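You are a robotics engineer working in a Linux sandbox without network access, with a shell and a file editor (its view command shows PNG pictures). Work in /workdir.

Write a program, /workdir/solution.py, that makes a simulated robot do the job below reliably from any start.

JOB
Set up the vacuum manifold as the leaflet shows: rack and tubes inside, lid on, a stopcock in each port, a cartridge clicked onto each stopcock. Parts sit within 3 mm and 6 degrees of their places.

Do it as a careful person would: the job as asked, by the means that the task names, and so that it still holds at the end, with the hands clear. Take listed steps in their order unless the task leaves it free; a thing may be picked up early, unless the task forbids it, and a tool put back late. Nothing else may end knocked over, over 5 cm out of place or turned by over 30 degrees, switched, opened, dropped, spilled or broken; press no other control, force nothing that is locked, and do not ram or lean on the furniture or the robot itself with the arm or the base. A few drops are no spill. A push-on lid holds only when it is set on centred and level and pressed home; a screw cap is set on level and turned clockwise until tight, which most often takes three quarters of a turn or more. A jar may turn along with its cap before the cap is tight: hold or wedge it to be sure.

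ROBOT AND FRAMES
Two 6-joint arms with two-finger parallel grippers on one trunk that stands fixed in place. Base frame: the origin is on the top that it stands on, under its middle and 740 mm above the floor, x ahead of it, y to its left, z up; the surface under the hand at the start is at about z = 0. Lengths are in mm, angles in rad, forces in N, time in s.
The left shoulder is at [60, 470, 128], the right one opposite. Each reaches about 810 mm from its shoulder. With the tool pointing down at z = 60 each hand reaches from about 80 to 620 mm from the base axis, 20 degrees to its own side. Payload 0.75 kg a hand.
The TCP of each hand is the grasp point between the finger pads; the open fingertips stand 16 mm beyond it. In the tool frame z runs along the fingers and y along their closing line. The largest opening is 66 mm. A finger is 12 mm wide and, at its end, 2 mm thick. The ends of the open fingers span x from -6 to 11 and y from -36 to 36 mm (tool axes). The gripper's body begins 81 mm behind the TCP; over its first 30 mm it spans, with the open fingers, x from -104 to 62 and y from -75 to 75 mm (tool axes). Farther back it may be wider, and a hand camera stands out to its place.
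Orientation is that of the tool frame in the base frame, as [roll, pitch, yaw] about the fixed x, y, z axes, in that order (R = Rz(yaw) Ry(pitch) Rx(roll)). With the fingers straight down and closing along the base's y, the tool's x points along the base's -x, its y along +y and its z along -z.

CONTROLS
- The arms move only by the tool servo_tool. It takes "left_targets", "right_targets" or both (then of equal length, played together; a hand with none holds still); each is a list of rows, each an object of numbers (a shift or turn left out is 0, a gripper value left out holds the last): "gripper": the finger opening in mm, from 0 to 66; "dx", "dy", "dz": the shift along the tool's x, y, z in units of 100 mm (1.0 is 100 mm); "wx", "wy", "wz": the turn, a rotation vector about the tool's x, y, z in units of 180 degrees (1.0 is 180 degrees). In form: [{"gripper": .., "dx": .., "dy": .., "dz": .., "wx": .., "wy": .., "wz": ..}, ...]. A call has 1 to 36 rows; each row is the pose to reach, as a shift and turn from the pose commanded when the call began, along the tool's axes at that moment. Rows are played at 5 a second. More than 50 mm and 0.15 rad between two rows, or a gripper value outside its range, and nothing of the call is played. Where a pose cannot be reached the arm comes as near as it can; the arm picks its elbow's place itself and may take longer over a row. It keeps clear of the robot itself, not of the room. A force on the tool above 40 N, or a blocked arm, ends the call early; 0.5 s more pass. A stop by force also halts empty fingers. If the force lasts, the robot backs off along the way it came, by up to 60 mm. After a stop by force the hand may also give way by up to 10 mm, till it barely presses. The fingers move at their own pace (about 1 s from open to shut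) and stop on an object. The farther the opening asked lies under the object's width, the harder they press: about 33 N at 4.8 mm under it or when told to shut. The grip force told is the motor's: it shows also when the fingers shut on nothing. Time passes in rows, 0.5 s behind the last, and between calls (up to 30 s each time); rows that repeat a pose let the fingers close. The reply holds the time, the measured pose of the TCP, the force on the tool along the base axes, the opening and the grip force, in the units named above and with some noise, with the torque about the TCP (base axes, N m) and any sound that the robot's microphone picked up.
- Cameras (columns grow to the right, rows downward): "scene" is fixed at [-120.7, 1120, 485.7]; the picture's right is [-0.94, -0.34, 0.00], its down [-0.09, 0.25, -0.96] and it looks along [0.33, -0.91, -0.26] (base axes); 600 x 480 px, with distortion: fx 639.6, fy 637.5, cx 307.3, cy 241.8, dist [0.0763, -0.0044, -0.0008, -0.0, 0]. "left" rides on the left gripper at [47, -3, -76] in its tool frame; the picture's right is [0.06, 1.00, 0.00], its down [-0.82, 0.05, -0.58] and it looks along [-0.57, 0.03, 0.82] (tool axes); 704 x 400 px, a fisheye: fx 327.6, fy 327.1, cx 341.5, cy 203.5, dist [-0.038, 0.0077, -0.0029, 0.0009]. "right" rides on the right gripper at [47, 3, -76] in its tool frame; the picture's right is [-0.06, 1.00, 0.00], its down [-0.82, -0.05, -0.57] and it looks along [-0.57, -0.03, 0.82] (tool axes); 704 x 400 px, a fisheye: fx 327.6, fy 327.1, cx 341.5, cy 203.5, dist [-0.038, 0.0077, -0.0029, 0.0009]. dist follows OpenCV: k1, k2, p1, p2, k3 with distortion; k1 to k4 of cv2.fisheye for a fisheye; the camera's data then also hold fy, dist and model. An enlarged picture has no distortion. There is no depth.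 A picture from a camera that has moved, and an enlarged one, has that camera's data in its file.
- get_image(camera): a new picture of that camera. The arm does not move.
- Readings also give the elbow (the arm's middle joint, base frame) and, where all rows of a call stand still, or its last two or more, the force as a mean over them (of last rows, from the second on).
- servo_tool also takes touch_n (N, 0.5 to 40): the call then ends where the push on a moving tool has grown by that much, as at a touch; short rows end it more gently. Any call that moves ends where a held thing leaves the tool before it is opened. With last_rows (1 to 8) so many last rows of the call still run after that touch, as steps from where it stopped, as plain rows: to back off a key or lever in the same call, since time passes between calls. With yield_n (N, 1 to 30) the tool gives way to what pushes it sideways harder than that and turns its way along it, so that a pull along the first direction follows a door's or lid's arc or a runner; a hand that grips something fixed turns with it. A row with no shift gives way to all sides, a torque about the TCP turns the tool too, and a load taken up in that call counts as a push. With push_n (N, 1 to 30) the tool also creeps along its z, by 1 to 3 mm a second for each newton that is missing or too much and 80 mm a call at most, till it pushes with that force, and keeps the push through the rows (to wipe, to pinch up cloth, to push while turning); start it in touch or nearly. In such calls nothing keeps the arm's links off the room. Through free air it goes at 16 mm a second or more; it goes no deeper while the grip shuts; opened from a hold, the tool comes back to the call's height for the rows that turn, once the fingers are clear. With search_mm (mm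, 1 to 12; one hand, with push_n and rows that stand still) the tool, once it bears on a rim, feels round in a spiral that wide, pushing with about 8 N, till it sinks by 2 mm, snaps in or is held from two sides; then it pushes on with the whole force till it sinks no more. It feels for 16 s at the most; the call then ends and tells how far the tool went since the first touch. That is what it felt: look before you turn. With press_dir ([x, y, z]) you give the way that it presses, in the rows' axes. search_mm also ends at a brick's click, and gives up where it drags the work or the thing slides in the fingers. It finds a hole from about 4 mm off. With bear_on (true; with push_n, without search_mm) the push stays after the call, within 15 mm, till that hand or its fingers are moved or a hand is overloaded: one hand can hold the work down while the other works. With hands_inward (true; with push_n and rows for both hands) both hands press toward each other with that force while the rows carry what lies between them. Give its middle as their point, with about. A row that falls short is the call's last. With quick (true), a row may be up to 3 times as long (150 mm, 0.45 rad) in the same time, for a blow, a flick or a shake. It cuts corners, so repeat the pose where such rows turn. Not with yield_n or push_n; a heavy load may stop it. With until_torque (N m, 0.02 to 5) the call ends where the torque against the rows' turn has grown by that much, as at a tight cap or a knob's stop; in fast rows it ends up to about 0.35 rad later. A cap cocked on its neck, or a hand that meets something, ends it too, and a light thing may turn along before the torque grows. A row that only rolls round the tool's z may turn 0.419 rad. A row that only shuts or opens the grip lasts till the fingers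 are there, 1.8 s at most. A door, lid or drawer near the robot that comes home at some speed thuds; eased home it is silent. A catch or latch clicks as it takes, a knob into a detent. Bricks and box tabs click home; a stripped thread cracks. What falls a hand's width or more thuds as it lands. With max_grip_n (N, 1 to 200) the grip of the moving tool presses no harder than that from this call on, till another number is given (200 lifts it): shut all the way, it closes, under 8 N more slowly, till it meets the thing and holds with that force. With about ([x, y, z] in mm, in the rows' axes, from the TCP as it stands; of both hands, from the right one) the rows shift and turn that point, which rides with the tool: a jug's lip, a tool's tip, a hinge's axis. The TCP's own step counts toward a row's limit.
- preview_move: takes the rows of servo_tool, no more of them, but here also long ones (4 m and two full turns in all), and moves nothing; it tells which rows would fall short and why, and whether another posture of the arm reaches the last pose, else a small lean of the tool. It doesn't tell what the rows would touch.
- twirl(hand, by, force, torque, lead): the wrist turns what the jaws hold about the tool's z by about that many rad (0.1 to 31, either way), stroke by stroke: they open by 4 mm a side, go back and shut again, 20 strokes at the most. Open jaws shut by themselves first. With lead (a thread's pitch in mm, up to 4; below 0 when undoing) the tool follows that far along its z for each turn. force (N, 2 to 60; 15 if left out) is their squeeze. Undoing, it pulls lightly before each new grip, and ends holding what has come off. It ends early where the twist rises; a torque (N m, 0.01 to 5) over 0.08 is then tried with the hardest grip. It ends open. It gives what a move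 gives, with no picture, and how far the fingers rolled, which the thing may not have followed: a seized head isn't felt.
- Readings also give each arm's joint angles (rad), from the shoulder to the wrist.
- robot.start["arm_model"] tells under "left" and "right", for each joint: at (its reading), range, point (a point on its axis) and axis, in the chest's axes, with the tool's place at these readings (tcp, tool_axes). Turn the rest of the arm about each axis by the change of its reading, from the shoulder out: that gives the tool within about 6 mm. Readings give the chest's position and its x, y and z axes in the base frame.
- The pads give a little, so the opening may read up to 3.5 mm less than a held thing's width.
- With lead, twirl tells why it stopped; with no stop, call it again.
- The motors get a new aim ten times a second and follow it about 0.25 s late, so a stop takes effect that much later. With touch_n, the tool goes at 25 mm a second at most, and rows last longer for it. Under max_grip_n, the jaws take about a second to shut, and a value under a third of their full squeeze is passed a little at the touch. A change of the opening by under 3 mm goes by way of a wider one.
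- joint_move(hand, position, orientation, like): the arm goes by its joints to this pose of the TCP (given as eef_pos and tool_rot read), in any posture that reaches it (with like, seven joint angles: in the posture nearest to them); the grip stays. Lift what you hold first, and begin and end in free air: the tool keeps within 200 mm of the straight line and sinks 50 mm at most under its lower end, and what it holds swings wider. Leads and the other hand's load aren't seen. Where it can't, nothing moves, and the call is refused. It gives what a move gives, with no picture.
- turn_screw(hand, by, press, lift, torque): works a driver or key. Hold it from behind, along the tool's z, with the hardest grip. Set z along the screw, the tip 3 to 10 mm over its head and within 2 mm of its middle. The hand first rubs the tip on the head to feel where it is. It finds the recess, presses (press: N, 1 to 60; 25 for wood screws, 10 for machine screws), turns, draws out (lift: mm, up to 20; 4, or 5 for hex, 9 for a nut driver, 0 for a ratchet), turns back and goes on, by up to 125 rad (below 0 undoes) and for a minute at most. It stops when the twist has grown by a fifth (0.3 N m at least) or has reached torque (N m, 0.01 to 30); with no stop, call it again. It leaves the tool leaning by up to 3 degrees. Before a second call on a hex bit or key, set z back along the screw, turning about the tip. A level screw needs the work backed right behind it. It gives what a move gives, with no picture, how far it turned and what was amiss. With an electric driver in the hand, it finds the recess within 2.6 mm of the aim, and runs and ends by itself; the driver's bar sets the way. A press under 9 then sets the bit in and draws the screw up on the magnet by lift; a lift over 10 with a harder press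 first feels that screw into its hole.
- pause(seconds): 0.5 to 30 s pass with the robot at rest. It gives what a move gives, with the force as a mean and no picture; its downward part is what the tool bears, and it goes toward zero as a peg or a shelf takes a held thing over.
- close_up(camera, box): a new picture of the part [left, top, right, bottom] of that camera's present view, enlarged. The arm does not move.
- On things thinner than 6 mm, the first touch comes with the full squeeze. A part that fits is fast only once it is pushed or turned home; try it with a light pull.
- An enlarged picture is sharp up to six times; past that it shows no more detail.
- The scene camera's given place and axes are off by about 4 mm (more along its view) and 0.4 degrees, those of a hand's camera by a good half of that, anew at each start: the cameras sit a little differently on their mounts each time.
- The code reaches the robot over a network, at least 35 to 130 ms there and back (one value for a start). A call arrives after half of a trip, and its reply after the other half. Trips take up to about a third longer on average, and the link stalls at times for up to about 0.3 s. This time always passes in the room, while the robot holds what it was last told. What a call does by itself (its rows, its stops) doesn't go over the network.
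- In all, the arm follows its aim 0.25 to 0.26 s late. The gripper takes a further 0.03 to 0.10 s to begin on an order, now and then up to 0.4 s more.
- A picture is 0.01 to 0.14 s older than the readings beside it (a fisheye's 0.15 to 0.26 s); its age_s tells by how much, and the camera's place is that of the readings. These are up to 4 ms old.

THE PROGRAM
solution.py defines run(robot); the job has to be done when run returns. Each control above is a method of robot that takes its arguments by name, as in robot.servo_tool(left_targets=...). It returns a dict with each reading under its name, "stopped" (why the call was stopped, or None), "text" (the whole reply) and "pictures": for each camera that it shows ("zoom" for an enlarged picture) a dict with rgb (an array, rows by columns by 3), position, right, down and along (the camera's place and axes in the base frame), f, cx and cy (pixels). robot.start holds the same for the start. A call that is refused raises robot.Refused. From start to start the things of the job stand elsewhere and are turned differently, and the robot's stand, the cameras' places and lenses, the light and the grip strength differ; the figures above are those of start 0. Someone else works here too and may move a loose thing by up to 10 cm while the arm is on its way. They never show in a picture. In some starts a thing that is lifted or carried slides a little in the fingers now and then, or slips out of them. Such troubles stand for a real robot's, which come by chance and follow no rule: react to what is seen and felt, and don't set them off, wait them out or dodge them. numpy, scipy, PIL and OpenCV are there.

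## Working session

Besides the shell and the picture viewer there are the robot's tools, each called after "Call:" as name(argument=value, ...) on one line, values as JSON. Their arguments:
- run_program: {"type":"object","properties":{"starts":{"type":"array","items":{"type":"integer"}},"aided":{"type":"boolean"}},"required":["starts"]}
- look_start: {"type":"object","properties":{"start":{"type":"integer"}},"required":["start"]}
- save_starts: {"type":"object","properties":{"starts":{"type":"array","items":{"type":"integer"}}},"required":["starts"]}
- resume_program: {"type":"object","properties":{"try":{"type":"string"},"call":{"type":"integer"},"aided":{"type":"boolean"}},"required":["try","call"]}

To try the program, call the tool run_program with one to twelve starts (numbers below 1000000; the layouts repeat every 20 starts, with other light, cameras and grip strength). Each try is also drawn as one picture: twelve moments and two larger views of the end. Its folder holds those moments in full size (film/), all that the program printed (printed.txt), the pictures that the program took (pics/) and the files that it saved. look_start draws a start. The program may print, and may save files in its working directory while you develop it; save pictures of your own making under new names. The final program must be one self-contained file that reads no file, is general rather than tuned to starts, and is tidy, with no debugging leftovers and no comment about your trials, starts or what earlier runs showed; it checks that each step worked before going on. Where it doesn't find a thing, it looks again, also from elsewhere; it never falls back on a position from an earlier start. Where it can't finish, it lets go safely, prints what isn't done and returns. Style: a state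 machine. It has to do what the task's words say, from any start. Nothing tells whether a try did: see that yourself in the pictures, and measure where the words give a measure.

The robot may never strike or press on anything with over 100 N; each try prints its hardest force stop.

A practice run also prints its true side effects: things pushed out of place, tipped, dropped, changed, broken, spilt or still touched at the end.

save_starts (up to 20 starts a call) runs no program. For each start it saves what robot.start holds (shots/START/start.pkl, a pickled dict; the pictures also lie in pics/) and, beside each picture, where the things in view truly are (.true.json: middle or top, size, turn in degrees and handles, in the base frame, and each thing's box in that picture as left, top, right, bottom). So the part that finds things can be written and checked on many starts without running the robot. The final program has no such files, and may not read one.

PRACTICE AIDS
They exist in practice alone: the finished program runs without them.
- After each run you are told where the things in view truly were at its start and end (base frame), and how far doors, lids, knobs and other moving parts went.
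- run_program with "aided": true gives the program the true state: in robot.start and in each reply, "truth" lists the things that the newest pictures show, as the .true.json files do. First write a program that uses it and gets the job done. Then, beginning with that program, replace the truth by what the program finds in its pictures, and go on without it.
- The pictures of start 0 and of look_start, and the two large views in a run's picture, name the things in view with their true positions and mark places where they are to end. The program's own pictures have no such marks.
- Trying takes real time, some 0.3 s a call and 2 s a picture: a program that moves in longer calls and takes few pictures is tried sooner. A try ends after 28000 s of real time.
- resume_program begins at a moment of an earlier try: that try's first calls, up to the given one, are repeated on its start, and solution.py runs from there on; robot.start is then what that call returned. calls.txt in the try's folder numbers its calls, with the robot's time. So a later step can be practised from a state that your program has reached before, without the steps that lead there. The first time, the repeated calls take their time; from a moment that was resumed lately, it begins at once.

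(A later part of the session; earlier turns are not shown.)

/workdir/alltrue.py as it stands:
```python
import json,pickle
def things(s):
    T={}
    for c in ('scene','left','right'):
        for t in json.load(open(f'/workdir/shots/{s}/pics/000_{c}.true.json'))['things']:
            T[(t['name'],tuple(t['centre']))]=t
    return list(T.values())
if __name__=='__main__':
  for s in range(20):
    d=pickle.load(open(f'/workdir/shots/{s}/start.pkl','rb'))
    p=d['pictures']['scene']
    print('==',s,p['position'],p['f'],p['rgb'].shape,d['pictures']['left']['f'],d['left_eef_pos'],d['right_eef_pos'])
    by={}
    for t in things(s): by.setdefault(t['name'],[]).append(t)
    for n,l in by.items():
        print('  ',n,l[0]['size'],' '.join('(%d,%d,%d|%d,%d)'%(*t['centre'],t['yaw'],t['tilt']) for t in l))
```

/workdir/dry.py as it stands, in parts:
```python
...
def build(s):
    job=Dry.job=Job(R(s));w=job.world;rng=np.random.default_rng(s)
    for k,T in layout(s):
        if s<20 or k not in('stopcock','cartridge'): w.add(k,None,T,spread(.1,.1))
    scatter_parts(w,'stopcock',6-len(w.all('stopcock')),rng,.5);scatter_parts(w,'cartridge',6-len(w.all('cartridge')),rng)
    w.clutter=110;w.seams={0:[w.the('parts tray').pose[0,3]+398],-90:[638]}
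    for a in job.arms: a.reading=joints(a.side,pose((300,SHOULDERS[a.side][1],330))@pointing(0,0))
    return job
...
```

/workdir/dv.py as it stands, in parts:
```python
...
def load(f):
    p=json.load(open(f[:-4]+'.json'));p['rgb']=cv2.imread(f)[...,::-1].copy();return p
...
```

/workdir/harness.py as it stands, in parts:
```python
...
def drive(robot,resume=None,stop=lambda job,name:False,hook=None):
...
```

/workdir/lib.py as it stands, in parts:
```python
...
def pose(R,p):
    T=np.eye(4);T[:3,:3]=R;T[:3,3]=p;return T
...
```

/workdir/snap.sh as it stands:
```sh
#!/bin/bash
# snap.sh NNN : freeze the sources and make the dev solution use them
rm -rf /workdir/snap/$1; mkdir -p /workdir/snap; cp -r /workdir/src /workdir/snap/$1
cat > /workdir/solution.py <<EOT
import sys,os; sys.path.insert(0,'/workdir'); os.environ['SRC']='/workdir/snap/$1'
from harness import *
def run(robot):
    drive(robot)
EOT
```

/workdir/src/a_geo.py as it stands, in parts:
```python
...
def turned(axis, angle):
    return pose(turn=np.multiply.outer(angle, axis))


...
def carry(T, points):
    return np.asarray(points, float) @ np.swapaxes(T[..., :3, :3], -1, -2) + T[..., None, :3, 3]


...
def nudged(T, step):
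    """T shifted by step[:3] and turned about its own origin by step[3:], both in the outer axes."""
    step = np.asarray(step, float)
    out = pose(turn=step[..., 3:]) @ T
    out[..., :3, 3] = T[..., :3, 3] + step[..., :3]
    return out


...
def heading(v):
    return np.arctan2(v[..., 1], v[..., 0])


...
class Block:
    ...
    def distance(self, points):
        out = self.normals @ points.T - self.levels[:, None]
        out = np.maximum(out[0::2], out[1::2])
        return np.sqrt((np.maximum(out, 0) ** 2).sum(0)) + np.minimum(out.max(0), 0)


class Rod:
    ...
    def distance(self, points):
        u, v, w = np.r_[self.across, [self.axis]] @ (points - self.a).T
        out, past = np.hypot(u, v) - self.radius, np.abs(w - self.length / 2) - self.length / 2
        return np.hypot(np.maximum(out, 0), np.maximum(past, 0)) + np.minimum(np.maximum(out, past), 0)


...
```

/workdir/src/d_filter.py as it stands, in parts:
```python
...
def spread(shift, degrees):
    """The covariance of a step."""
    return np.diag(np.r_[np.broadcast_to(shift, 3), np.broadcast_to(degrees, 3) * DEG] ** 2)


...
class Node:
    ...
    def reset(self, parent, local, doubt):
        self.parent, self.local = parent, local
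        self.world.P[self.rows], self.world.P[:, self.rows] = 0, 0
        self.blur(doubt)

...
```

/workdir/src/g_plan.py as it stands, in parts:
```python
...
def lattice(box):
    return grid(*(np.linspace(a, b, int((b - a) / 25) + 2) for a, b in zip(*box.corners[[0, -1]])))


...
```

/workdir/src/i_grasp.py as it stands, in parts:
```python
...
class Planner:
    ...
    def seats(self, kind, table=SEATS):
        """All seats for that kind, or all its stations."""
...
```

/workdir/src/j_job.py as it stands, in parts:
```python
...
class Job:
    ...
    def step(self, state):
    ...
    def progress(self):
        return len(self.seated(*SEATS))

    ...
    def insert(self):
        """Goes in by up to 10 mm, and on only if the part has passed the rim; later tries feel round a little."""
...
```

```bash
cd /workdir && cat src/b_mod.py src/f_world.py
```

```text
# ---------------------------------------------------------------- the things (origins at bottom centre)

BIG = ('tube tray', 'parts tray', 'rack', 'lid', 'tank', 'leaflet')
ROUND = ('tube', 'cartridge')
SLOTS = (-82, -52, -22, 22, 52, 82)
OPEN = 66
BARS = (19, 104)
LEAN = turned(X, 60 * DEG)  # the leaflet's


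def tray(*bars):
    rims = [slab(2.3, 122.4, 2.6, 10.6, 'dark', False, (x, 0)) for x in (-161.7, 161.7)]
    rims += [slab(159.4, 2.3, 2.6, 10.6, 'dark', False, (0, y)) for y in (-120.1, 120.1)]
    return [slab(160.5, 119, 0, 4, 'dark', False), *rims, *bars]


def printed(left, bottom, width, height, paint, slant=0., depths=(0, .5)):
    """A patch on the leaflet."""
    shear = np.eye(4)
    shear[1, 0] = slant
    return Block((0, 0, depths[0]), (width, height, depths[1]), paint, False, on=LEAN @ pose((left, bottom, 0)) @ shear)


SHAPES = {
    'tank': [slab(112, 46, 3, 14.5, 'dark', False), slab(108, 42, 0, 3, 'dark', False),
             *(slab(112, 5, 14.5, 121, 'glass', False, (0, y)) for y in (-41, 41)),
             *(slab(5, 36, 14.5, 121, 'glass', False, (x, 0)) for x in (-107, 107)),
             Rod((-86, -46, 30), (-86, -52, 30), 6.8, 'brass'), Rod((-86, -52, 30), (-86, -66, 30), 3.1, 'brass'),
             Rod((86, -46, 40), (86, -58, 40), 16.4, 'white'), Block((-42, -46.3, 4.5), (42, -46, 13), 'white', False)],
    'rack': [slab(99, 33, 0, 4, 'blue'), slab(99, 13.6, 4, 9.5, 'blue'), slab(99, 20, 50, 55, 'blue'),
             *(slab(2, 11.2, 9.5, 50, 'blue', at=(x, 0)) for x in (-97, 0, 97)), slab(7.8, 6.8, 55, 96, 'blue'),
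             *(disc(8.5, z, 'blue', (x, 0)) for x in SLOTS for z in (9.5, 55))],
    'tube': [post(8, 6.4, 66, 'white', (True, False)), post(8.02, 66, 80, 'white'),
             post(8, 80, 90, 'white', (False, True)), disc(7.1, 90, 'white'),
             post(3.5, 0, 6.4, 'white', (True, False))],
    'lid': [slab(101, 35, 0, 8, 'white', False), slab(111.8, 45.8, 8, 16, 'white'), slab(7.6, 15.5, 16, 40, 'white'),
            *(post(7.75, 16, 29.7, 'metal', (False, True), (x, 0)) for x in SLOTS),
            *(disc(4.4, 29.7, 'pale', (x, 0)) for x in SLOTS)],
    'stopcock': [post(2.9, 0, 11, 'cream', (True, False)), post(6.2, 11, 36.9, 'cream'), disc(3.2, 36.9, 'pale'),
                 Rod((0, 7.5, 18), (0, -8.6, 18), 4, 'red'), Block((-1.4, -13.9, 12), (1.4, -8.6, 23.9), 'red', False)],
    'cartridge': [post(2.15, 0, 8, 'white', (True, False)), post(7.8, 8, 54, 'white', (True, False)),
                  post(7.82, 54, 66, 'green'), post(7.8, 66, 72, 'white', (False, False)), post(10, 72, 74, 'white')],
    'tube tray': tray(*(slab(16, 90, 4, 36, at=(x, 0)) for x in BARS)),
    'parts tray': tray(slab(11, 112, 4, 18, at=(BARS[0], 0)), slab(13, 112, 4, 31, at=(BARS[1], 0)),
                       *(disc(r, z, 'hole', (x, y)) for r, z, x in zip((3.45, 8.4), (18, 31), BARS)
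                         for y in range(-95, 96, 38))),
    'leaflet': [printed(-210, 1, 420, 302, 'white', 0, (-3, 0)), printed(-198, 279, 268, 19, 'pale'),
                printed(109, 50, 92, 39, 'pale'),
                *(printed(x, y, 11, 22, 'dark') for x, y in (
                    (-201, 249), (-97, 249), (6, 249), (109, 249), (-200, 114), (-97, 114))),
                *(printed(*patch, -.25) for patch in (
                    (-198, 172, 93, 61, 'grey'), (-95, 172, 93, 61, 'pale'), (8, 172, 93, 61, 'pale'),
                    (111, 168, 93, 75, 'pale'), (-196, 31, 91, 60, 'pale'), (-85, 27, 73, 48, 'pale'),
                    (7, 38, 92, 62, 'grey')))],
}
SEATS = {  # in the leaflet's order: the owner, the places on it, how deep the part goes in
    'rack': ('tank', [(0, 0, 14.5)], 106.5),
    'tube': ('rack', [(x, 0, 4) for x in SLOTS], 51),
    'lid': ('tank', [(0, 0, 114)], 7),
    'stopcock': ('lid', [(x, 0, 18.8) for x in SLOTS], 11),
    'cartridge': ('stopcock', [(0, 0, 28.7)], 8.2)}
STATIONS = {  # where a part can stand to be gripped anew
    'tube': ('tube tray', [(x, y, 4) for x in BARS for y in (-62, 0, 62)], 32),
    'stopcock': ('parts tray', [(BARS[0], y, 7) for y in range(-95, 96, 38)], 11),
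    'cartridge': ('parts tray', [(BARS[1], y, 4) for y in range(-95, 96, 38)], 27)}
POLE = [post(50, 0, 115), Rod((-10, 0, 110), (-298, 0, 1000), 26)]


@lru_cache(None)
def bounds(kind):
    corners = np.concatenate([solid.corners for solid in SHAPES[kind]])
    return Block(corners.min(0), corners.max(0))


def fingers(gap, length, base, tip, end=16):
    """Both fingers in the tool frame, from their sections (x0, y0, x1, y1) beyond the jaw's face."""
    def section(corners, side):
        y0, y1 = sorted(side * (gap / 2 + y) for y in corners[1::2])
        return corners[0], y0, corners[2], y1
    return [Block((*section(base, side)[:2], 16 - length), (*section(base, side)[2:], end), 'dark', False,
                  section(tip, side)) for side in (-1, 1)]


SHAPES['fingertips'] = fingers(OPEN, 20, (-9, 1.8, 11.7, 11.5), (-1.5, -.1, 8.4, 1.5))


def jaws(gap):
    """All of the hand that its camera has in view."""
    return (fingers(gap, 62, (-26, 3.5, 22, 27), (-2, 0, 8.5, 2))
            + fingers(gap, 80, (-45, 8, 26, 52), (-25, 5, 22, 36), -41))


# ---------------------------------------------------------------- an arm's kinematics (single or stacked)

SHOULDERS = {'left': (60, 470, 128), 'right': (60, -470, 128)}
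LINKS = ((0, 0, 0), (0, 0, 0), (60, 0, 300), (0, 0, 300), (0, 0, 0), (0, 0, 0))
AXES = np.array([Z, Y, Y, Z, Y, Z])
HAND = 199.7
LOWEST = np.array([-2.9, -1.7, .42, -2.9, .25, -2.9])
HIGHEST = np.array([2.9, 1.15, 2.7, 2.9, 2.15, 2.9])


def frames(side, q):
    """The frame behind each joint, and last the tool's."""
    T, out = pose(SHOULDERS[side]), []
    for i, (link, axis) in enumerate(zip(LINKS, AXES)):
        T = T @ pose(link, np.multiply.outer(q[..., i], axis))
        out.append(T)
    return np.array(out + [T @ pose(HAND * Z)])


def jacobian(side, q):
    F = frames(side, q)
    axes = np.einsum('nij,nj->ni', F[:6, :3, :3], AXES)
    return np.c_[np.cross(axes, F[6, :3, 3] - F[:6, :3, 3]), axes].T


def joints(side, T):
    """The elbow-up joint angles for a tool pose; beyond its length the arm is stretched out."""
    wrist = place(T, -HAND * Z) - SHOULDERS[side]
    upper, fore, bend = norm(LINKS[2]), norm(LINKS[3]), np.arctan2(LINKS[2][0], LINKS[2][2])
    cos = (norm(wrist) ** 2 - upper ** 2 - fore ** 2) / (2 * upper * fore)
    elbow = np.arccos(np.clip(cos, -1, 1))
    lean = np.arctan2(norm(wrist[..., :2]), wrist[..., 2]) - np.arctan2(fore * np.sin(elbow), upper + fore * cos)
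    M = turned(Y, -lean - elbow) @ turned(Z, -heading(wrist)) @ T
    return np.stack([heading(wrist), lean - bend, elbow + bend, heading(M[..., 2]),
                     np.arccos(np.clip(M[..., 2, 2], -1, 1)), np.arctan2(M[..., 2, 1], -M[..., 2, 0])], -1)


def within(q, slack=0.):
    return ((q > LOWEST - slack) & (q < HIGHEST + slack)).all(-1)


# ---------------------------------------------------------------- what is where

MARKS = {'stopcock': ('red', 45, ((0, 6, 18), (0, -10, 18))), 'cartridge': ('green', 170, ((0, 0, 60),))}  # mm2, places
ROUGH = {'tube tray': 3, 'parts tray': 2, 'leaflet': 12}  # how much less exact these models are
DOTS = np.array([(u + scale * x, v - .27 * scale * x, 0, red) for x in SLOTS for u, v, scale, red in (  # on the leaflet
    (54.5, 194, .335, 1), (-151, 79, .326, 1), (-48.5, 80, .262, 1), (-48.5, 92.5, .262, -1), (53, 109, .33, -1))])
MISLEADING = {  # the known things that are masked in a search
    'tube tray': ('parts tray', 'tank', 'leaflet'), 'parts tray': ('tube tray', 'tank', 'leaflet'),
    'tank': ('tube tray', 'parts tray', 'leaflet'), 'rack': ('lid', 'leaflet'),
    'lid': ('rack', 'tank', 'leaflet'), 'tube': ('tube', 'cartridge', 'leaflet')}
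ALIKE = {  # other poses in which a thing looks much the same
    'tube': [pose(90 * Z, np.pi * X)], 'tube tray': [turned(Z, np.pi)], 'parts tray': [turned(Z, np.pi)],
    'rack': pose([30 * X, -30 * X]), 'lid': pose([30 * X, -30 * X]), 'tank': []}
NOZZLE = np.array([-86, -55, 30])  # on the tank
COUNTS = {**dict.fromkeys(BIG, 1), 'tube': 6, 'stopcock': 6, 'cartridge': 6}
ON_TABLE = Block((-60, -680, -10), (800, 590, 160))
HIGH, LOW = 300, 110  # how high things not yet found may be: at first, and once the big ones are known
WALLS = {0: 520, -90: 585}  # the bearings of the walls, in degrees, and how near they can be
Hint = namedtuple('Hint', 'kind at eye')


def meet(eye, rays, height):
    """Where falling sight lines come to that height."""
    return eye + rays * ((height - eye[2]) / np.minimum(rays[..., 2], -.01))[..., None]


@lru_cache(None)
def wall(bearing, distance):
    return Block((distance, -2000, 0), (2000, 2000, 2000), on=turned(Z, bearing * DEG))


def resting(kind, n):
    """Random poses over the origin in which a small part stands or lies, on the table or on something low."""
    spin, yaw = RANDOM.uniform(-np.pi, np.pi, (2, n))
    stands = RANDOM.random(n) < (.1 if kind in ROUND else .25)
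    tilt = np.where(stands, 0, RANDOM.normal(90, RANDOM.choice([6, 15, 30], n))) * DEG
    T = turned(Z, yaw) @ turned(Y, tilt) @ turned(Z, spin)
    corners = np.concatenate([solid.corners for solid in SHAPES[kind]])
    T[:, 2, 3] = RANDOM.choice([0, 0, 0, 4, 4, 11, 18, 32], n) - (T[:, 2, :3] @ corners.T).min(1)
    return T


def resolution(thing, M):
    """The covariance of what one picture cannot tell about a pose in the camera's frame."""
    size, distance, ray = thing.box.size, norm(M[:3, 3]), unit(M[:3, 3])
    R = spread(.08 + distance / 1800, 14 / size + distance / 5000)
    R[:3, :3] += np.outer(ray, ray) * (distance * (.1 / size + .002)) ** 2
    return R * ROUGH.get(thing.kind, 1) ** 2


def best_of(*fits):
    return max(fits, key=lambda fit: fit.merit)


class World:
    """The filter's covariance P, the things found so far, and hints: where colours suggest a small part."""

    def __init__(self):
        self.P, self.nodes, self.things, self.hints = np.zeros((0, 0)), [], [], []
        self.table = Node(self, None, np.eye(4), spread(0, 0))
        self.clutter = HIGH
        self.strayed = {}  # where a thing of that kind was when it went missing
        self.seams = {bearing: [] for bearing in WALLS}  # how far away each wall was seen to meet the table top

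    def walls(self):
        """A wall that has not been seen is taken to be right behind the things."""
        corners, out = [thing.corners for thing in self.things if thing.kind in BIG and not thing.parent], []
        for bearing, seams in self.seams.items():
            behind = np.max(np.reshape(corners, (-1, 3)) @ turned(Z, bearing * DEG)[:3, 0], initial=WALLS[bearing])
            seams = [seam for seam in seams if seam > behind - 15]
            out.append(wall(bearing, int(np.median(seams[-3:]) - 10 if seams else behind)))
        return out

    def all(self, kind):
        return [thing for thing in self.things if thing.kind == kind]

    def the(self, kind):
        return next(iter(self.all(kind)), None)

    def stack(self, kind):
        """The big thing of that kind, and the big ones in and on it."""
        return [thing for thing in self.things if thing.kind in BIG and thing.base.kind == kind]

    def add(self, kind, parent, local, doubt):
        self.things.append(Thing(self, kind, parent, local, doubt))
        return self.things[-1]

    def missing(self, kind):
        return len(self.all(kind)) < COUNTS[kind] or (kind in BIG and kind in self.strayed)

    def lose(self, thing):
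        """A small part is forgotten; a big one keeps what is on it, and stays in the way till it is found again."""
        self.strayed[thing.kind], thing.seat = thing.middle, None
        if thing.kind not in BIG:
            self.things.remove(thing)
        elif thing.held:
            thing.reset(None, levelled(thing.pose, 0), spread(30, 10))

    def forget(self):
        """What a false find has put into the filter cannot be taken out again, so all is to be found anew."""
        self.things, self.hints, self.strayed = [], [], {}
        for node in self.nodes:
            node.reset(node.parent, *node.first)

    def hidden(self, eye, points, but=None):
        """Which of these points the known things hide from the eye."""
        out = first_hit(POLE, eye, points) < 1
        for thing in self.things:
            back = inverse(thing.pose)
            start, ends = place(back, eye), carry(back, points)
            near = np.flatnonzero(thing.box.hit(start, ends - start, 0) < 1)
            if len(near) and thing is not but:
                out[near] |= first_hit(thing.solids, start, ends[near], -.2) < 1 - 1.5 / norm(ends[near] - start)
        return out

    def edges(self, picture, kind, but=None):
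        """A function from a pose in the camera's frame to the edges that would show."""
        C = picture.arm.lens.pose

        def visible(M):
            found = outline(SHAPES[kind], inverse(M)[:3, 3], max(5 * norm(M[:3, 3]) / picture.f, .4))
            keep = found[0][:, 2] > -2 if kind == 'fingertips' else ~self.hidden(C[:3, 3], carry(C @ M, found[0]), but)
            return [column[keep] for column in found]
        return visible

    def share(self, picture, kind, M, but=None):
        """How much of the outline shows."""
        C, points = picture.arm.lens.pose, outline(SHAPES[kind], inverse(M)[:3, 3], bounds(kind).size / 20)[0]
        shows = picture.shows(picture.pixels(carry(M, points))) & (carry(M, points)[:, 2] > 20)
        return np.mean(shows & ~self.hidden(C[:3, 3], carry(C @ M, points), but)) if shows.any() else 0.

    def showing(self, picture, thing):
        return self.share(picture, thing.kind, thing.seen_from(picture.arm.lens)[0], thing)

    def locate(self, picture, thing, extra, searches):
        """The best fit within what is known of the thing's pose, widened by extra."""
        def tried(M, share, n):
            return [Fit(picture, edges, start, M0, S, (12, 6, 3)) for start in nudged(M, scatter(S * share, n))]

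        M0, S = thing.expected(picture.arm.lens)
        S, edges, pixel = S + extra, self.edges(picture, thing.kind, thing), norm(M0[:3, 3]) / picture.f
        doubt = np.sqrt(np.trace(S[:2, :2]) + np.trace(S[3:, 3:]) * (thing.box.size / 4) ** 2)
        S = S + resolution(thing, M0)
        fit = Fit(picture, edges, M0, M0, S, (int(np.clip(2 * doubt / pixel, 5, 14)), 5, 3))
        for _ in range(searches):
            if doubt < 3 * pixel or fit.matched > .78:
                break
            blurs = np.geomspace(np.clip(doubt / 2, 2 * pixel, thing.box.size / 10), max(1.5 * pixel, .4), 4)
            start = picture.sift(thing.kind, nudged(M0, scatter(S, 400)), S / 4, blurs)[0]
            fit = best_of(fit, Fit(picture, edges, start, M0, S, (7, 4, 3)))
            if thing.held:  # the fingers hide too much for the sifting alone
                fit = best_of(fit, *tried(M0, .8, 8))
                fit = best_of(fit, *tried(fit.M, .2, 4))
        return fit
< truncated lines 290-302 >
...her = self.locate(picture, thing, axes @ extra @ axes.T, searches)
            shifted = other.sound() and other.matched > .62 and (other.merit > 1.15 * fit.merit or not fit.sound())
        if shifted:
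            fit = other
            thing.blur(extra)
        if fit.sound():
            thing.observe(lens, fit.M, fit.H, fit.pull, resolution(thing, fit.M))
        return True if fit.sound() else False if share > .25 else None

    def update(self, picture, chief=(), reach=250, kinds=COUNTS):
        """Refits the chief things and the near ones, the most telling first, and spots new ones; returns those seen."""
        def telling(thing):
            return thing.parent is picture.arm, self.showing(picture, thing) * thing.box.size / ROUGH.get(thing.kind, 1)

        seen, eye = [], picture.arm.lens.pose[None, :3, 3]
        kinds = set(kinds) - ({'rack', 'tube'} if any(lid.seat for lid in self.all('lid')) else set())
        near = [thing for thing in self.things
                if thing in chief or (thing.kind in kinds and thing.distance(eye) < reach)]
        for thing in sorted(near, key=telling, reverse=True):
            found = self.track(picture, thing, 4 if thing in chief else 1)
            if found:
                seen.append(thing)
            thing.misses = 0 if found else thing.misses + (found is False)
        return seen + self.spot(picture)

    def propose(self, picture, kind, poses, doubt, blurs):
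        """The best fit that a search among these poses in the room leads to."""
        C, S = picture.arm.lens.expected(None)
        best = picture.sift(kind, inverse(C) @ poses, twice(C).T @ doubt @ twice(C), blurs)[0]
        moved = lever((C @ best)[:3, 3] - C[:3, 3])
        S = twice(C).T @ (4 * doubt + moved @ S @ moved.T) @ twice(C)
        edges = self.edges(picture, kind, self.the(kind) if kind in BIG else None)
        return best_of(*(Fit(picture, edges, M, M, S, (8, 5, 3)) for M in best @ np.array([np.eye(4), *ALIKE[kind]])))

    def discover(self, picture):
        """Searches the picture for the missing things that have no coloured mark."""
        back, free = inverse(picture.arm.lens.pose), picture.free
        for kind in filter(self.missing, (*BIG[:-1], 'tube')):
            for thing in self.things:
                if thing.kind in MISLEADING[kind] and not (thing.kind in BIG and self.missing(thing.kind)):
                    picture.free = picture.free & np.isinf(picture.depths(thing.solids[:3], back @ thing.pose, 2))
            places = self.places(picture, kind)
            if len(places) > 500 and len(self.stack(kind)) > 1:
                self.find_stack(picture, kind, places)
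            elif len(places) > 500:
                (self.find_tube if kind == 'tube' else self.find_upright)(picture, kind, places)
            picture.free = free
        if self.missing('leaflet'):
            self.find_leaflet(picture)
        for bearing in WALLS:
            self.find_seam(picture, bearing)

    def places(self, picture, kind):
        """Random places on the table that the picture shows, most of them near where such a thing went missing."""
        C, pixels = picture.arm.lens.pose, RANDOM.uniform(0, picture.free.shape[::-1], (16000, 2))
        places = meet(C[:3, 3], picture.rays(pixels) @ C[:3, :3].T, 0)
        if kind in self.strayed:
            places[:10000] = RANDOM.normal(self.strayed[kind], 70, (10000, 3)) * (1, 1, 0)
        return places[picture.shows(picture.pixels(carry(inverse(C), places))) & (ON_TABLE.distance(places) < 0)]

    def find_upright(self, picture, kind, places):
        poses = pose(places, np.outer(RANDOM.uniform(-np.pi, np.pi, len(places)), Z))
        if kind == 'tank':  # its brass nozzle is a yellow speck, even through the glass
            C, rays = picture.arm.lens.pose, picture.specks(2, .05, 25)[1]
            if not len(rays):
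                return
            poses[:, :3, 3] = meet(C[:3, 3], RANDOM.choice(rays, len(poses)) @ C[:3, :3].T, NOZZLE[2])
            poses = poses @ pose(-NOZZLE)
        fit = self.propose(picture, kind, poses, spread((10, 10, 5), (1.5, 1.5, 6)), (12, 12, 8, 5, 3, 2))
        if 'tray' in kind:
            other = 'tube tray' if kind == 'parts tray' else 'parts tray'
            rival = self.propose(picture, other, np.array([picture.arm.lens.pose @ fit.M]), spread(2, .3), (2, 2))
            kind, fit = max((kind, fit), (other, rival), key=lambda pair: pair[1].merit)
        share = self.share(picture, kind, fit.M, self.the(kind))
        if fit.sound() and fit.matched > .68 and share > (.5 if kind == 'tank' else .65) and self.missing(kind):
            self.adopt(picture, kind, fit)

    def find_stack(self, picture, kind, places):
        """Looks for what has moved by each big thing of its stack; a second fit allows for all that rides along."""
        base, lens = self.the(kind), picture.arm.lens
        before = base.local
        starts = pose(places, np.outer(RANDOM.normal(heading(before[:3, 0]), 15 * DEG, len(places)), Z))
        for member in self.stack(kind):
            local = member.seen_from(base)[0]
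            poses = starts @ local
            for blurs in (12, 12, 8, 5, 3, 2), (3, 2):
                fit = self.propose(picture, member.kind, poses, spread((10, 10, 3), (1, 1, 6)) * blurs[0] / 12, blurs)
                base.local = levelled(lens.pose @ fit.M @ inverse(local), 0)
                poses = member.pose[None]
            if fit.sound() and fit.matched > .65 and self.share(picture, member.kind, fit.M, member) > .4:
                return self.adopt(picture, kind, fit, member)
            base.local = before

    def holes(self, kind, table):
        """The poses that such a part has in its seats, or in its stations."""
        name, spots, _ = table[kind]
        return [owner.pose @ pose(spot) for owner in self.all(name) for spot in spots]

    def find_tube(self, picture, kind, places):
        if kind not in self.strayed:
            return
        poses = resting(kind, len(places))
        poses[:, :2, 3] = places[:, :2] - 45 * poses[:, :2, 2]
        holes = np.array(self.holes(kind, SEATS) + self.holes(kind, STATIONS))
        for poses, doubt, blurs in ((holes, spread(1, 1), (2, 1.5, 1)), (poses, spread(5, 5), (5, 5, 3, 2, 1.3))):
            fit = self.propose(picture, kind, poses, doubt, blurs)
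            if fit.sound() and fit.matched > .7 and self.share(picture, kind, fit.M) > .3:
                return self.enter(picture, kind, fit)

    def find_leaflet(self, picture):
        """Its edges are faint, but its drawings show rows of red handles and green bands."""
        C, dots = picture.arm.lens.pose, carry(LEAN, DOTS[:, :3])
        tint, rays = picture.specks(1, .06, 80)
        rays, turns = rays @ C[:3, :3].T, turned(Z, np.arange(0, 360, 4) * DEG)
        poses = np.concatenate([pose(meet(C[:3, 3], rays, dot[2]))[:, None] @ turns @ pose(-dot)
                                for dot in dots[10:13]])
        poses = poses[ON_TABLE.distance(poses[:, 0, :3, 3]) < 30].reshape(-1, 4, 4)
        if not len(poses):
            return
        for reach in (6, 4, 2, 1, 0):
            at = picture.pixels(carry(inverse(C) @ poses, dots))
            score = (np.tanh(sample(tint, at)[..., 1] * DOTS[:, 3] / .06) * picture.shows(at)).sum(1)
            best = poses[np.argsort(-score)[:20]]
            steps = scatter(spread(reach, (reach / 5, reach / 5, reach / 3)), (60, len(best)))
            poses = np.r_[best, nudged(best, steps).reshape(-1, 4, 4)]
        if score.max() > max(19, .8 * picture.shows(at[score.argmax()]).sum()):
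            M = inverse(C) @ best[0]
            S = twice(C).T @ loosely('leaflet', best[0], 6, 2) @ twice(C)
            fit = Fit(picture, self.edges(picture, 'leaflet'), M, M, S, (8, 5, 3))
            if fit.matched > .45:
                self.adopt(picture, 'leaflet', fit)

    def find_seam(self, picture, bearing):
        """A wall meets the table top in a dark line."""
        C, distances = picture.arm.lens.pose, np.arange(WALLS[bearing] - 12, 1000, 2)
        points = carry(turned(Z, bearing * DEG), grid(distances, np.arange(-560 * (not bearing), 600, 20), [0]))
        at = picture.pixels(carry(inverse(C), points))
        shows = picture.shows(at) & ~self.hidden(C[:3, 3], points)
        light = np.where(shows, np.log(sample(picture.levels[0], at)[:, 0] + 15), np.nan).reshape(len(distances), -1)
        darker = np.tanh((np.minimum(light[:-12], light[12:]) - light[6:-6]) / .15)
        score = np.nansum(darker, 1) / (np.isfinite(darker).sum(1) + 4)
        if score.max() > .6:
            self.seams[bearing].append(distances[6 + score.argmax()])

    def adopt(self, picture, kind, fit, member=None):
        """Adds a big thing, on the table or on the tray under it; the fit is its own, or a member's of its stack."""
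        lens, raised = picture.arm.lens, kind in ('rack', 'lid')
        level = member.base.local if member else levelled(lens.pose @ fit.M, 2 * raised)
        thing = self.the(kind) or self.add(kind, None, level, 0)
        thing.reset(None, level, spread((30, 30, .2 + 2 * raised), (.05 + .5 * raised,) * 2 + (20,)))
        (member or thing).observe(lens, fit.M, fit.H, fit.pull, resolution(thing, fit.M))
        self.strayed.pop(kind, None)
        thing.misses = 0
        for at in STATIONS['tube'][1] if kind == 'tube tray' and not self.all('tube') else ():
            self.add('tube', thing, pose(at), spread((1, 1, .5), (1, 1, 0)))

    def explains(self, eye, ray, kind):
        """Whether a patch of that kind's colour on this sight line may be on a known thing."""
        for thing in self.things:
            back = inverse(thing.pose)
            if thing.kind == kind and (thing.parent or not thing.misses):
                miss = norm(np.cross(carry(thing.pose, MARKS[kind][2]) - eye, ray)).min()
                if miss < 8 + norm(thing.middle - eye) / 60:
                    return True
            elif thing.kind == 'leaflet' or thing.kind == 'tank':
                solid = thing.solids[0 if thing.kind == 'leaflet' else -2]
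                if np.isfinite(solid.hit(place(back, eye), ray[None] @ back[:3, :3].T, -2)):
                    return True
        return False

    def landing(self, eye, ray, kind):
        """About where a mark on this sight line is, and the height of the table or the lid under its part."""
        for lid in self.all('lid') * (kind in self.strayed and self.missing(kind)):
            top = place(lid.pose, 16 * Z)[2]
            if lid.distance(meet(eye, ray[None], top + 8)) < 2:
                return meet(eye, ray, top + 8), top
        at = meet(eye, ray, np.array([15, 45]))
        return at[int(self.hidden(eye, at[:1])[0])], 0

    def spot(self, picture):
        """Makes small parts of the unexplained coloured patches that show sharply enough, and hints of the rest."""
        lens, found = picture.arm.lens, []
        eye, back = lens.pose[:3, 3], inverse(lens.pose)
        self.hints = [hint for hint in self.hints
                      if not picture.shows(picture.pixels(place(back, hint.at))) or self.hidden(eye, hint.at[None])[0]]
        for kind, (paint, area, marks) in MARKS.items():
            for ray, size in sorted(picture.blobs(paint), key=lambda blob: -blob[1])[:40]:
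                ray = back[:3, :3].T @ ray
                at, floor = self.landing(eye, ray, kind)
                sized = .15 < size * norm(at - eye) ** 2 / area < 4
                if ON_TABLE.distance(at[None]) > 0 or not sized or self.explains(eye, ray, kind):
                    continue
                part = self.identify(picture, kind, ray, floor) if norm(at - eye) / picture.f < .42 else None
                if part:
                    found.append(part)
                elif all(hint.kind != kind or norm(hint.at - at) > 15 for hint in self.hints):
                    self.hints.append(Hint(kind, at, eye))
        self.hints = [hint for hint in self.hints if not self.explains(hint.eye, unit(hint.at - hint.eye), hint.kind)]
        return found

    def identify(self, picture, kind, ray, floor):
        """The small part whose coloured mark lies on this sight line, if its shape fits there."""
        C, marks = picture.arm.lens.pose, MARKS[kind][2]

        def telling(poses, most):  # seen end on, a round part is only circles, which fit too much
            return poses[(np.abs(poses[:, :3, 2] @ (ray @ C[:3, :3])) < most) | (kind not in ROUND)]

        poses = pose(floor * Z) @ resting(kind, 4000)
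        at = carry(poses, marks)[np.arange(4000), np.arange(4000) % len(marks)]
        poses[:, :3, 3] += meet(C[:3, 3], ray, at[:, 2]) - at
        poses = telling(inverse(C) @ poses, .88)
        ups = (C @ poses)[:, 2, :3] * (kind not in ROUND, kind not in ROUND, 1.2)
        sorts, guesses = np.c_[ups, -ups[:, :2]].argmax(1), []  # by the side that is up
        keep = 60 // len(set(sorts))
        for sort in set(sorts):
            rough = picture.sift(kind, poses[sorts == sort], spread((1.2, 1.2, 5), 6), (2, 2, 1.4, 1),
                                 marks[0], .15, keep)
            for flip in pose(marks[0]) @ turned(Y, [0, np.pi]) @ pose(np.negative(marks[0])):
                fine = picture.sift(kind, rough[:3 * keep] @ flip, spread((.4, .4, 3), 3.5), (1, 1, .7, .5),
                                    marks[0], 1, keep)
                guesses += list(telling(fine, .93)[:1])
        guesses = list(picture.sift(kind, np.array(guesses), None, (.5,))[:3]) if guesses else []
        for T in self.holes(kind, STATIONS) * (kind in ROUND):
            miss = meet(C[:3, 3], ray, place(T, marks[0])[2]) - place(T, marks[0])
            if norm(miss) < 16:
                poses = inverse(C) @ nudged(T, scatter(spread(3, 1), 300) + np.r_[miss / 2, 0 * Z])
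                guesses.append(picture.sift(kind, poses, spread(1, 1), (1.4, 1, .7, .5), marks[0], .3)[0])
        fits = [Fit(picture, self.edges(picture, kind), M, M, loosely(kind, M, 5, 8), (7, 4, 3)) for M in guesses]
        fit = max(fits, key=lambda fit: fit.merit * (1 + .08 * (C @ fit.M)[2, 2] * (kind not in ROUND)), default=None)
        if fit and fit.sound() and self.share(picture, kind, fit.M) > .55:
            return self.enter(picture, kind, fit)
        return None

    def enter(self, picture, kind, fit):
        """Adds a small part, or takes the fit for a known one that is about there."""
        lens = picture.arm.lens
        W = lens.pose @ fit.M
        near = [old for old in self.all(kind)
                if norm(old.middle - place(W, old.box.corners.mean(0))) < (20 if old.misses else 7)]
        thing = near[0] if near else self.add(kind, None, W, 0)
        local = inverse(thing.parent.pose) @ W if thing.parent else W
        thing.reset(thing.parent, local, loosely(kind, local, 30, 30))
        thing.observe(lens, fit.M, fit.H, fit.pull, resolution(thing, fit.M))
        thing.misses = 0
        return thing
```

```bash
cd /workdir && python - <<'E'
from dv import *
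for k,T in pickle.load(open('worlds/6.pkl','rb')):
    print(k,T[:3,3],round(heading(T[:3,0])/DEG),round(T[2,2],2))
E
cat runs/033_start106/log.txt | grep '==' | cut -c1-150 | head -30; cat src/d_filter.py | sed -n 1,153p
```

```text
tube tray [403.47 216.1   -0.31] 0 1.0
tube [422.92 154.24   3.59] 0 1.0
tube [422.47 216.24   3.68] 0 1.0
tube [422.02 278.23   3.77] 0 1.0
tube [507.92 154.86   3.56] 0 1.0
tube [507.47 216.85   3.65] 0 1.0
tube [507.02 278.85   3.74] 0 1.0
parts tray [ 398.49 -328.91   -0.03] 0 1.0
rack [307.43 217.18   3.86] 90 1.0
lid [ 330.65 -333.93    3.17] -87 1.0
tank [479.13 -46.66   0.01] 100 1.0
leaflet [584.22 -53.78   0.01] -90 1.0
stopcock [ 471.15 -522.96   -2.82] 178 1.0
cartridge [ 379.9  -464.78    5.74] 11 0.02
stopcock [ 507.83 -534.83   -4.13] 3 1.0
cartridge [ 445.53 -351.55   10.51] -178 0.03
stopcock [ 224.77 -314.8    -1.22] 136 1.0
cartridge [321.99 -83.23   7.22] -168 0.04
cartridge [ 246.96 -119.33    7.37] -147 0.03
stopcock [ 570.44 -461.03   -1.33] -106 1.0
cartridge [ 615.53 -407.54    5.16] -13 0.05
stopcock [ 365.3  -145.77    0.15] -26 1.0
stopcock [ 197.47 -264.83   -6.87] -150 1.0
c52 p22 159s choose == rack at (307.3 216.3 51.6) left cost 2.3 tilt 0 seat (182.9 -27.6 0.5) RELAY 
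c69 p27 199s choose == rack at (183.9 -27.9 48.3) right cost 7.2 tilt 28 seat (0.0 0.0 14.5) 
c97 p36 265s choose == tube at (507.3 278.0 48.7) left cost 9.3 tilt 45 seat (22.0 0.0 4.0) 
c122 p43 329s choose == tube at (480.9 -66.3 63.8) right cost 10.0 tilt 30 seat (-82.0 0.0 4.0) 
c150 p51 400s choose == tube at (507.7 215.1 48.4) left cost 10.5 tilt 45 seat (22.0 0.0 4.0) 
c174 p58 462s choose == tube at (481.3 -68.6 63.7) right cost 11.0 tilt 30 seat (-82.0 0.0 4.0) 
c199 p66 530s choose == tube at (422.0 276.4 48.5) left cost 11.1 tilt 45 seat (22.0 0.0 4.0) 
c223 p73 587s choose == tube at (480.9 -69.5 63.8) right cost 5.4 tilt 15 seat (82.0 0.0 4.0) 
c255 p82 668s choose == tube at (493.8 -129.3 64.1) right cost 6.6 tilt 15 seat (82.0 0.0 4.0) 
c258 p83 675s choose == tube at (507.6 152.9 48.1) left cost 11.4 tilt 45 seat (22.0 0.0 4.0) 
c286 p91 751s choose == tube at (423.3 153.9 49.8) right cost 10.1 tilt 45 seat (52.0 0.0 4.0) 
c310 p98 809s choose == tube at (422.2 214.5 48.6) left cost 5.6 tilt 30 seat (-22.0 0.0 4.0) 
c339 p107 876s choose == tube at (491.9 -127.6 63.3) right cost 4.5 tilt 15 seat (82.0 0.0 4.0) 
c356 p112 920s choose == tube at (487.4 -97.0 62.9) right cost 3.5 tilt 15 seat (52.0 0.0 4.0) 
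c380 p119 969s choose == tube at (491.8 -128.3 62.6) right cost 4.6 tilt 15 seat (82.0 0.0 4.0) 
c383 p120 974s choose == tube at (462.9 32.8 63.8) right cost 10.3 tilt 30 seat (-82.0 0.0 4.0) 
c399 p125 1006s choose == lid at (329.9 -335.0 23.1) right cost 3.2 tilt 28 seat (0.0 0.0 114.0) 
c425 p134 1069s choose == stopcock at (469.3 -521.7 15.3) right cost 2.3 tilt 0 seat (19.0 -57.0 7.0) RELAY cpu7 
c447 p141 1119s choose == lid at (477.4 -50.1 136.3) right cost 3.2 tilt 28 seat (0.0 0.0 114.0) 
c471 p148 1166s choose == stopcock at (362.9 -151.8 18.1) right cost 3.6 tilt 45 seat (82.0 0.0 18.8) cpu5 
c505 p157 1253s choose == stopcock at (195.1 -263.1 11.1) right cost 3.6 tilt 45 seat (52.0 0.0 18.8) 
c535 p166 1326s choose == stopcock at (470.7 1.9 150.9) right cost 3.6 tilt 45 seat (52.0 0.0 18.8) 
c551 p171 1358s choose == stopcock at (470.7 1.3 151.2) right cost 3.6 tilt 45 seat (52.0 0.0 18.8) 
c567 p176 1390s choose == stopcock at (465.1 29.9 152.6) left cost 3.6 tilt 45 seat (82.0 0.0 18.8) 
c584 p181 1435s choose == stopcock at (471.6 1.6 151.3) right cost 3.5 tilt 45 seat (52.0 0.0 18.8) 
c601 p186 1482s choose == stopcock at (226.2 -313.8 17.8) right cost 4.2 tilt 30 seat (22.0 0.0 18.8) 
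c623 p193 1534s choose == stopcock at (415.0 -385.3 24.7) right cost 3.1 tilt 15 seat (-22.0 0.0 18.8) 
c645 p200 1584s choose == stopcock at (564.8 -462.8 16.3) right cost 3.0 tilt 15 seat (-52.0 0.0 18.8) 
c667 p207 1638s choose == stopcock at (503.0 -539.9 16.4) right cost 3.3 tilt 15 seat (-82.0 0.0 18.8) 
c697 p216 1702s choose == stopcock at (491.8 -130.9 148.7) right cost 3.0 tilt 15 seat (-82.0 0.0 18.8) 


# ---------------------------------------------------------------- the filter

def spread(shift, degrees):
    """The covariance of a step."""
    return np.diag(np.r_[np.broadcast_to(shift, 3), np.broadcast_to(degrees, 3) * DEG] ** 2)


def loosely(kind, T, shift, degrees):
    """The covariance of a step that takes a part at T about its middle; a round part's spin is left out."""
    moved = twice(T) @ lever(-bounds(kind).corners.mean(0))
    return moved @ spread(shift, (degrees, degrees, degrees * (kind not in ROUND))) @ moved.T


def lever(arm):
    """Maps a body's step at one point to its step at another, arm away."""
    return np.eye(6) - np.kron([[0, 1], [0, 0]], skew(arm))


def twice(T):
    return np.kron(np.eye(2), T[:3, :3])


class Node:
    """A pose on a parent's (or on the table), with six uncertain numbers in the filter."""

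    def __init__(self, world, parent, local, doubt):
        self.world, self.parent, self.local, self.first = world, parent, local, (local, doubt)
        self.rows = slice(len(world.P), len(world.P) + 6)
        world.P = np.pad(world.P, (0, 6))
        world.nodes.append(self)
        self.blur(doubt)

    @property
    def pose(self):
        return self.parent.pose @ self.local if self.parent else self.local

    def slope(self):
        """How the filter's numbers nudge this pose."""
        J, above = np.zeros((6, len(self.world.P))), np.eye(4)
        if self.parent:
            above = self.parent.pose
            J = lever(above[:3, :3] @ self.local[:3, 3]) @ self.parent.slope()
        J[:, self.rows] += twice(above)
        return J

    def seen_from(self, frame):
        """This pose in another node's frame, and its slope."""
        if frame is None:
            return self.pose, self.slope()
        A, B = frame.pose, self.pose
        return inverse(A) @ B, twice(A).T @ (self.slope() - lever(B[:3, 3] - A[:3, 3]) @ frame.slope())

    def expected(self, frame):
        M, J = self.seen_from(frame)
        return M, J @ self.world.P @ J.T

    def correct(self, step):
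        self.local = nudged(self.local, step)

    def blur(self, doubt):
        self.world.P[self.rows, self.rows] += doubt

    def attach(self, parent, doubt):
        """From now on it rides on that parent."""
        self.local, J = self.seen_from(parent)
        self.parent, P = parent, self.world.P
        P[self.rows] = J @ P
        P[:, self.rows] = P @ J.T
        self.blur(doubt)

    def reset(self, parent, local, doubt):
        self.parent, self.local = parent, local
        self.world.P[self.rows], self.world.P[:, self.rows] = 0, 0
        self.blur(doubt)

    def observe(self, frame, M, H, pull=0, floor=0):
        """Takes in that this pose is M in that frame, with information H; floor is what no measure resolves."""
        P, applied = self.world.P, np.zeros(len(self.world.P))
        for _ in range(2):
            now, J = self.seen_from(frame)
            gain = P @ J.T @ np.linalg.inv(np.eye(6) + H @ (J @ P @ J.T + floor))
            total = gain @ (H @ (between(now, M) + J @ applied) + pull)
            for node in self.world.nodes:
                node.correct((total - applied)[node.rows])
            applied = total
        P -= gain @ H @ J @ P
        P[:] = (P + P.T) / 2


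PADS = np.array([3, 0, 8])  # their middle, in the tool frame
PLAY = {  # how far a seated part can be from its place, with a spin of 0 where that does not show
    'rack': spread((2, 2, .1), (.05, .05, 1)), 'tube': spread((.5, .5, .3), (.7, .7, 0)),
    'lid': spread((.7, .7, .2), (.1, .1, .3)), 'stopcock': spread((.2, .2, .3), (.6, .6, 6)),
    'cartridge': spread((.2, .2, .3), (.6, .6, 0))}


class Thing(Node):
    def __init__(self, world, kind, parent, local, doubt):
        super().__init__(world, parent, local, doubt)
        self.kind, self.solids, self.box = kind, SHAPES[kind], bounds(kind)
        self.seat, self.misses, self.clicked, self.settled = None, 0, False, False

    @property
    def middle(self):
        return place(self.pose, self.box.corners.mean(0))

    @property
    def corners(self):
        return carry(self.pose, self.box.corners)

    @property
    def held(self):
        return isinstance(self.parent, Arm)

    @property
    def base(self):
        """The lowest thing of the stack that it is part of."""
        return self.parent.base if isinstance(self.parent, Thing) else self

    def distance(self, points):
        return self.box.distance(carry(inverse(self.pose), points))

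    def gone(self, seen, misses):
        """Whether it has been missed that often, and nothing of its stack is among the things seen."""
        return self.misses >= misses and all(thing.base is not self.base for thing in seen)

    def slip(self, slide, swing, roll):
        """The covariance of what a part can do between the pads; only a stopcock's roll shows."""
        moved, axis = lever(self.local[:3, 3] - PADS), np.r_[0 * Z, self.local[:3, 2]] * roll * DEG
        loose = moved @ spread(np.multiply(slide, (.8, .1, 1)), np.multiply(swing, (.15, 1, .15))) @ moved.T
        return loose + np.outer(axis, axis) * (self.kind == 'stopcock')

    def leeway(self):
        """The covariance of a shift that it may have had unseen."""
        if self.settled:
            return PLAY[self.kind]
        if self.held:
            return self.slip(5, 10, 0) if self.kind in BIG else self.slip(4, 6, 16)
        if self.kind in BIG and not self.seat:
            return spread((3, 3, .1), (.05, .05, 2))
        return loosely(self.kind, self.local, 5 if self.kind in BIG else 3, 400 / self.box.size)

    def jostle(self):
        """A seated part may shift within its play."""
        if self.settled:
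            self.blur(PLAY[self.kind] / 9)

    def settle(self, local):
        """Takes in that it is down in its seat, at about this pose on its parent."""
        self.observe(self.parent, local, np.linalg.pinv(PLAY[self.kind]))
        self.settled = True
```

```bash
cd /workdir && cat > dry2.py <<'E'
"tube phase only, with the things shifted a little at random"
from dry import *
def tubes(s,seed,far=4,verbose=True):
    job=build(s);w=job.world;rng=np.random.default_rng(seed)
    tank=w.the('tank');tank.local=nudged(tank.local,np.r_[rng.normal(0,far,2)+(5,0)*np.array(s==6),0,0,0,rng.normal(0,far/3)*DEG])
    rack=w.the('rack');seat=job.planner.seats('rack')[0];rack.reset(tank,seat.local@pose((*rng.normal(0,1,2),0),np.pi*rng.integers(2)*Z),spread(.1,.1));rack.seat=seat;rack.settled=True
    d=np.r_[rng.normal(0,2,2),0,0,0,0]
    for t in w.all('tube')+w.all('tube tray'): t.local=nudged(t.local,d)
    state=job.choose;o=[];t0=time.process_time();dv.print=lambda m:o.append('!'+m[:40])
    while state and job.progress()<7:
        name=state.__name__;state=job.step(state);m=job.move
        if name=='choose' and m:
            o.append(f"{m.part.kind[0].upper() if m.part.pose[2,2]>.9 else m.part.kind[0]}{m.arm.side[0]}{m.cost:.0f}"+(f'@{m.seat.pose[1,3]:.0f}' if m.seat.final else '>st' if m.seat.depth else '>tb')+('>sh' if m.part.seat and m.part.seat.final else ''))
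        if sum(x[0]=='!' for x in o)>3 or len(o)>22: break
    print(s,seed,tank.pose[:2,3],'OK' if job.progress()==7 else 'FAIL',round(time.process_time()-t0),' '.join(o),flush=True)
    return job
if __name__=='__main__':
    s=int(sys.argv[1])
    for seed in range(int(sys.argv[2]),int(sys.argv[3])): tubes(s,seed,*map(float,sys.argv[4:]))
E
(OMP_NUM_THREADS=1 timeout 200 python dry2.py 6 0 8 & OMP_NUM_THREADS=1 timeout 200 python dry2.py 6 8 16; wait)
```

```text
6 8 [477.18 -52.01] OK 6 Tl12@-74 Tr5@-133>sh Tl12@-74 Tr9@29>sh Tl12@-74 Tr12@-103 Tl7@-30 Tl7@-1
6 0 [484.64 -47.19] OK 6 Tl10@-69 Tr14@33>sh Tl10@-69 Tr5@-127>sh Tl10@-69 Tr11@-98 Tl6@-25 Tl6@4
6 9 [480.92 -45.69] OK 6 Tl10@-67 Tr6@-126>sh Tl10@-67 Tr11@-97 Tl2>st Tr15@36 Tl6@-23 Tl6@6
6 1 [485.51 -43.38] OK 7 Tl10@-66 Tr7@-125>sh Tl10@-66 Tr11@-96 Tl2>st Tr15@36 Tl6@-23 Tl6@6
6 10 [479.72 -49.56] OK 7 Tl10@-71 Tr5@-130>sh Tl10@-71 Tr11@32>sh Tl10@-71 Tr10@-101 Tl6@-28 Tl6@2
6 2 [484.89 -48.75] OK 7 Tl11@-73 Tr15@29>sh Tl11@-73 Tr9@-132>sh Tl11@-73 Tl9@-30 Tr12@-103 Tl6@-0
6 11 [484.27 -41.22] OK 5 Tl10@-63 Tr7@-122>sh Tl10@-63 Tr11@-93 Tl6@-20 Tl6@9 Tl5@39
6 12 [484.1  -42.48] OK 5 Tl10@-64 Tr6@-122>sh Tl10@-64 Tr11@-93 Tl6@-21 Tl6@9 Tl7@38
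6 3 [492.3  -56.89] OK 11 Tr10@-36 Tl2>st Tr7@-79>sh Tr10@-36 Tl2>st Tr17@-138>sh Tr10@-108 Tl2>st Tr14@23>sh Tr10@-108 Tl2>st Tr11@-36 Tl6@-6
6 4 [481.52 -47.36] OK 5 Tl10@-68 Tr5@-126>sh Tl10@-68 Tr11@-97 Tl6@-25 Tl6@4 Tl7@34
6 13 [491.44 -58.98] OK 9 Tr11@-110 Tl2>st Tr13@21>sh Tr11@-110 Tl2>st Tr4@-81>sh Tr11@-110 Tl2>st Tr6@-139>sh Tr11@-110 Tl2>st Tr11@-38 Tl6@-8
6 5 [480.92 -51.96] OK 7 Tl10@-73 Tr6@-132>sh Tl10@-73 Tr13@29>sh Tl10@-73 Tr10@-103 Tl6@-30 Tl6@-1
6 14 [486.91 -50.58] OK 9 Tl10@-32 Tr7@-75>sh Tl10@-32 Tr11@28>sh Tl10@-32 Tr12@-105 Tr9@-135>sh Tl2>st Tr12@-105 Tl6@-2
6 6 [488.34 -39.56] OK 7 Tl10@-62 Tr7@-121>sh Tl10@-62 Tl9@-18 Tr21@42>sh Tl9@-18 Tr11@-91 Tl6@12
6 15 [478.41 -50.41] OK 6 Tl10@-73 Tr5@-132>sh Tl10@-73 Tr12@30>sh Tl10@-73 Tr11@-102 Tl6@-29 Tl6@0
6 7 [484.14 -45.47] OK 6 Tl10@-68 Tr6@-127>sh Tl10@-68 Tr14@34>sh Tl10@-68 Tr11@-97 Tl6@-25 Tl6@5
```

```bash
cd /workdir && cat > dry3.py <<'E'
"five tubes seated, one lying on the table"
from dry import *
def tubes(s,seed):
    job=build(s);w=job.world;rng=np.random.default_rng(seed)
    tank=w.the('tank')
    rack=w.the('rack');seat=job.planner.seats('rack')[0];rack.reset(tank,seat.local,spread(.1,.1));rack.seat=seat;rack.settled=True
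    seats=job.planner.seats('tube');order=rng.permutation(6)
    for t,i in zip(w.all('tube')[:5],order): t.reset(rack,seats[i].local,spread(.1,.1));t.seat=seats[i];t.settled=True
    t=w.all('tube')[5];w.things.remove(t)
    while 1:
        T=pose((*rng.uniform((150,-300),(550,300)),8),rng.uniform(-3,3)*Z)@turned(Y,90*DEG)@pose(-45*Z);c=carry(T,lattice(t.box))
        if min(o.distance(c).min() for o in w.things)>10: break
    w.things.append(t);t.reset(None,T,spread(.1,.1))
    state=job.choose;o=[];t0=time.process_time();dv.print=lambda m:o.append('!'+m[:40])
    while state and job.progress()<7:
        name=state.__name__;state=job.step(state);m=job.move
        if name=='choose' and m:
            o.append(f"{m.part.kind[0].upper() if m.part.pose[2,2]>.9 else m.part.kind[0]}{m.arm.side[0]}{m.cost:.0f}"+(f'@{m.seat.pose[1,3]:.0f}' if m.seat.final else '>st' if m.seat.depth else '>tb')+('>sh' if m.part.seat and m.part.seat.final else ''))
        if sum(x[0]=='!' for x in o)>3 or len(o)>10: break
    print(s,seed,'OK' if job.progress()==7 else 'FAIL',round(time.process_time()-t0),' '.join(o),flush=True)
    return job
if __name__=='__main__':
    for s in sys.argv[1:]: tubes(int(s)%10,int(s))
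E
(OMP_NUM_THREADS=1 timeout 100 python dry3.py 6 16 26 0 & OMP_NUM_THREADS=1 timeout 100 python dry3.py 1 2 3 4; wait)
```

```text
6 6 OK 1 tl6>st Tr10@-98
6 16 OK 1 tr6>st Tl10@-68
6 26 OK 1 tr6>st Tl5@4
1 1 OK 6 Tr3@-25>sh Tl4@-55>sh Tl3@78>sh Tl3@19>sh Tr3@49>sh tr17>tb tr6>tb tr6>tb tl15@-85
0 0 OK 7 Tl3@68>sh Tl3@-6>sh Tl3@38>sh Tr3@-66>sh Tl4@-36>sh tl6>tb tr6>tb tl6>tb tl15>st Tl2@98
2 2 OK 4 Tr3@-72>sh Tr3@-79>sh Tr3@-85>sh Tr3@-75>sh Tr3@-82>sh tl6>tb tl14@-69
3 3 OK 5 Tl3@74>sh Tr3@14>sh Tr3@-90>sh Tr3@-60>sh Tl3@44>sh tr6>tb tr17>tb tl6>st Tl3@-30
4 4 OK 1 tl6>st Tl2@-4
```

```bash
cd /workdir && ./snap.sh 055 && cat > solution.py <<'E'
import sys,os; sys.path.insert(0,'/workdir'); os.environ['SRC']='/workdir/snap/055'
from harness import *
def run(robot):
    six=int(os.getcwd().split('start')[-1])%20==6
    drive(robot,stop=lambda job,name: six and name=='choose' and (job.progress()>=7 or job.count['choose',job.progress()]>12))
E
```

```text
(no output)
```

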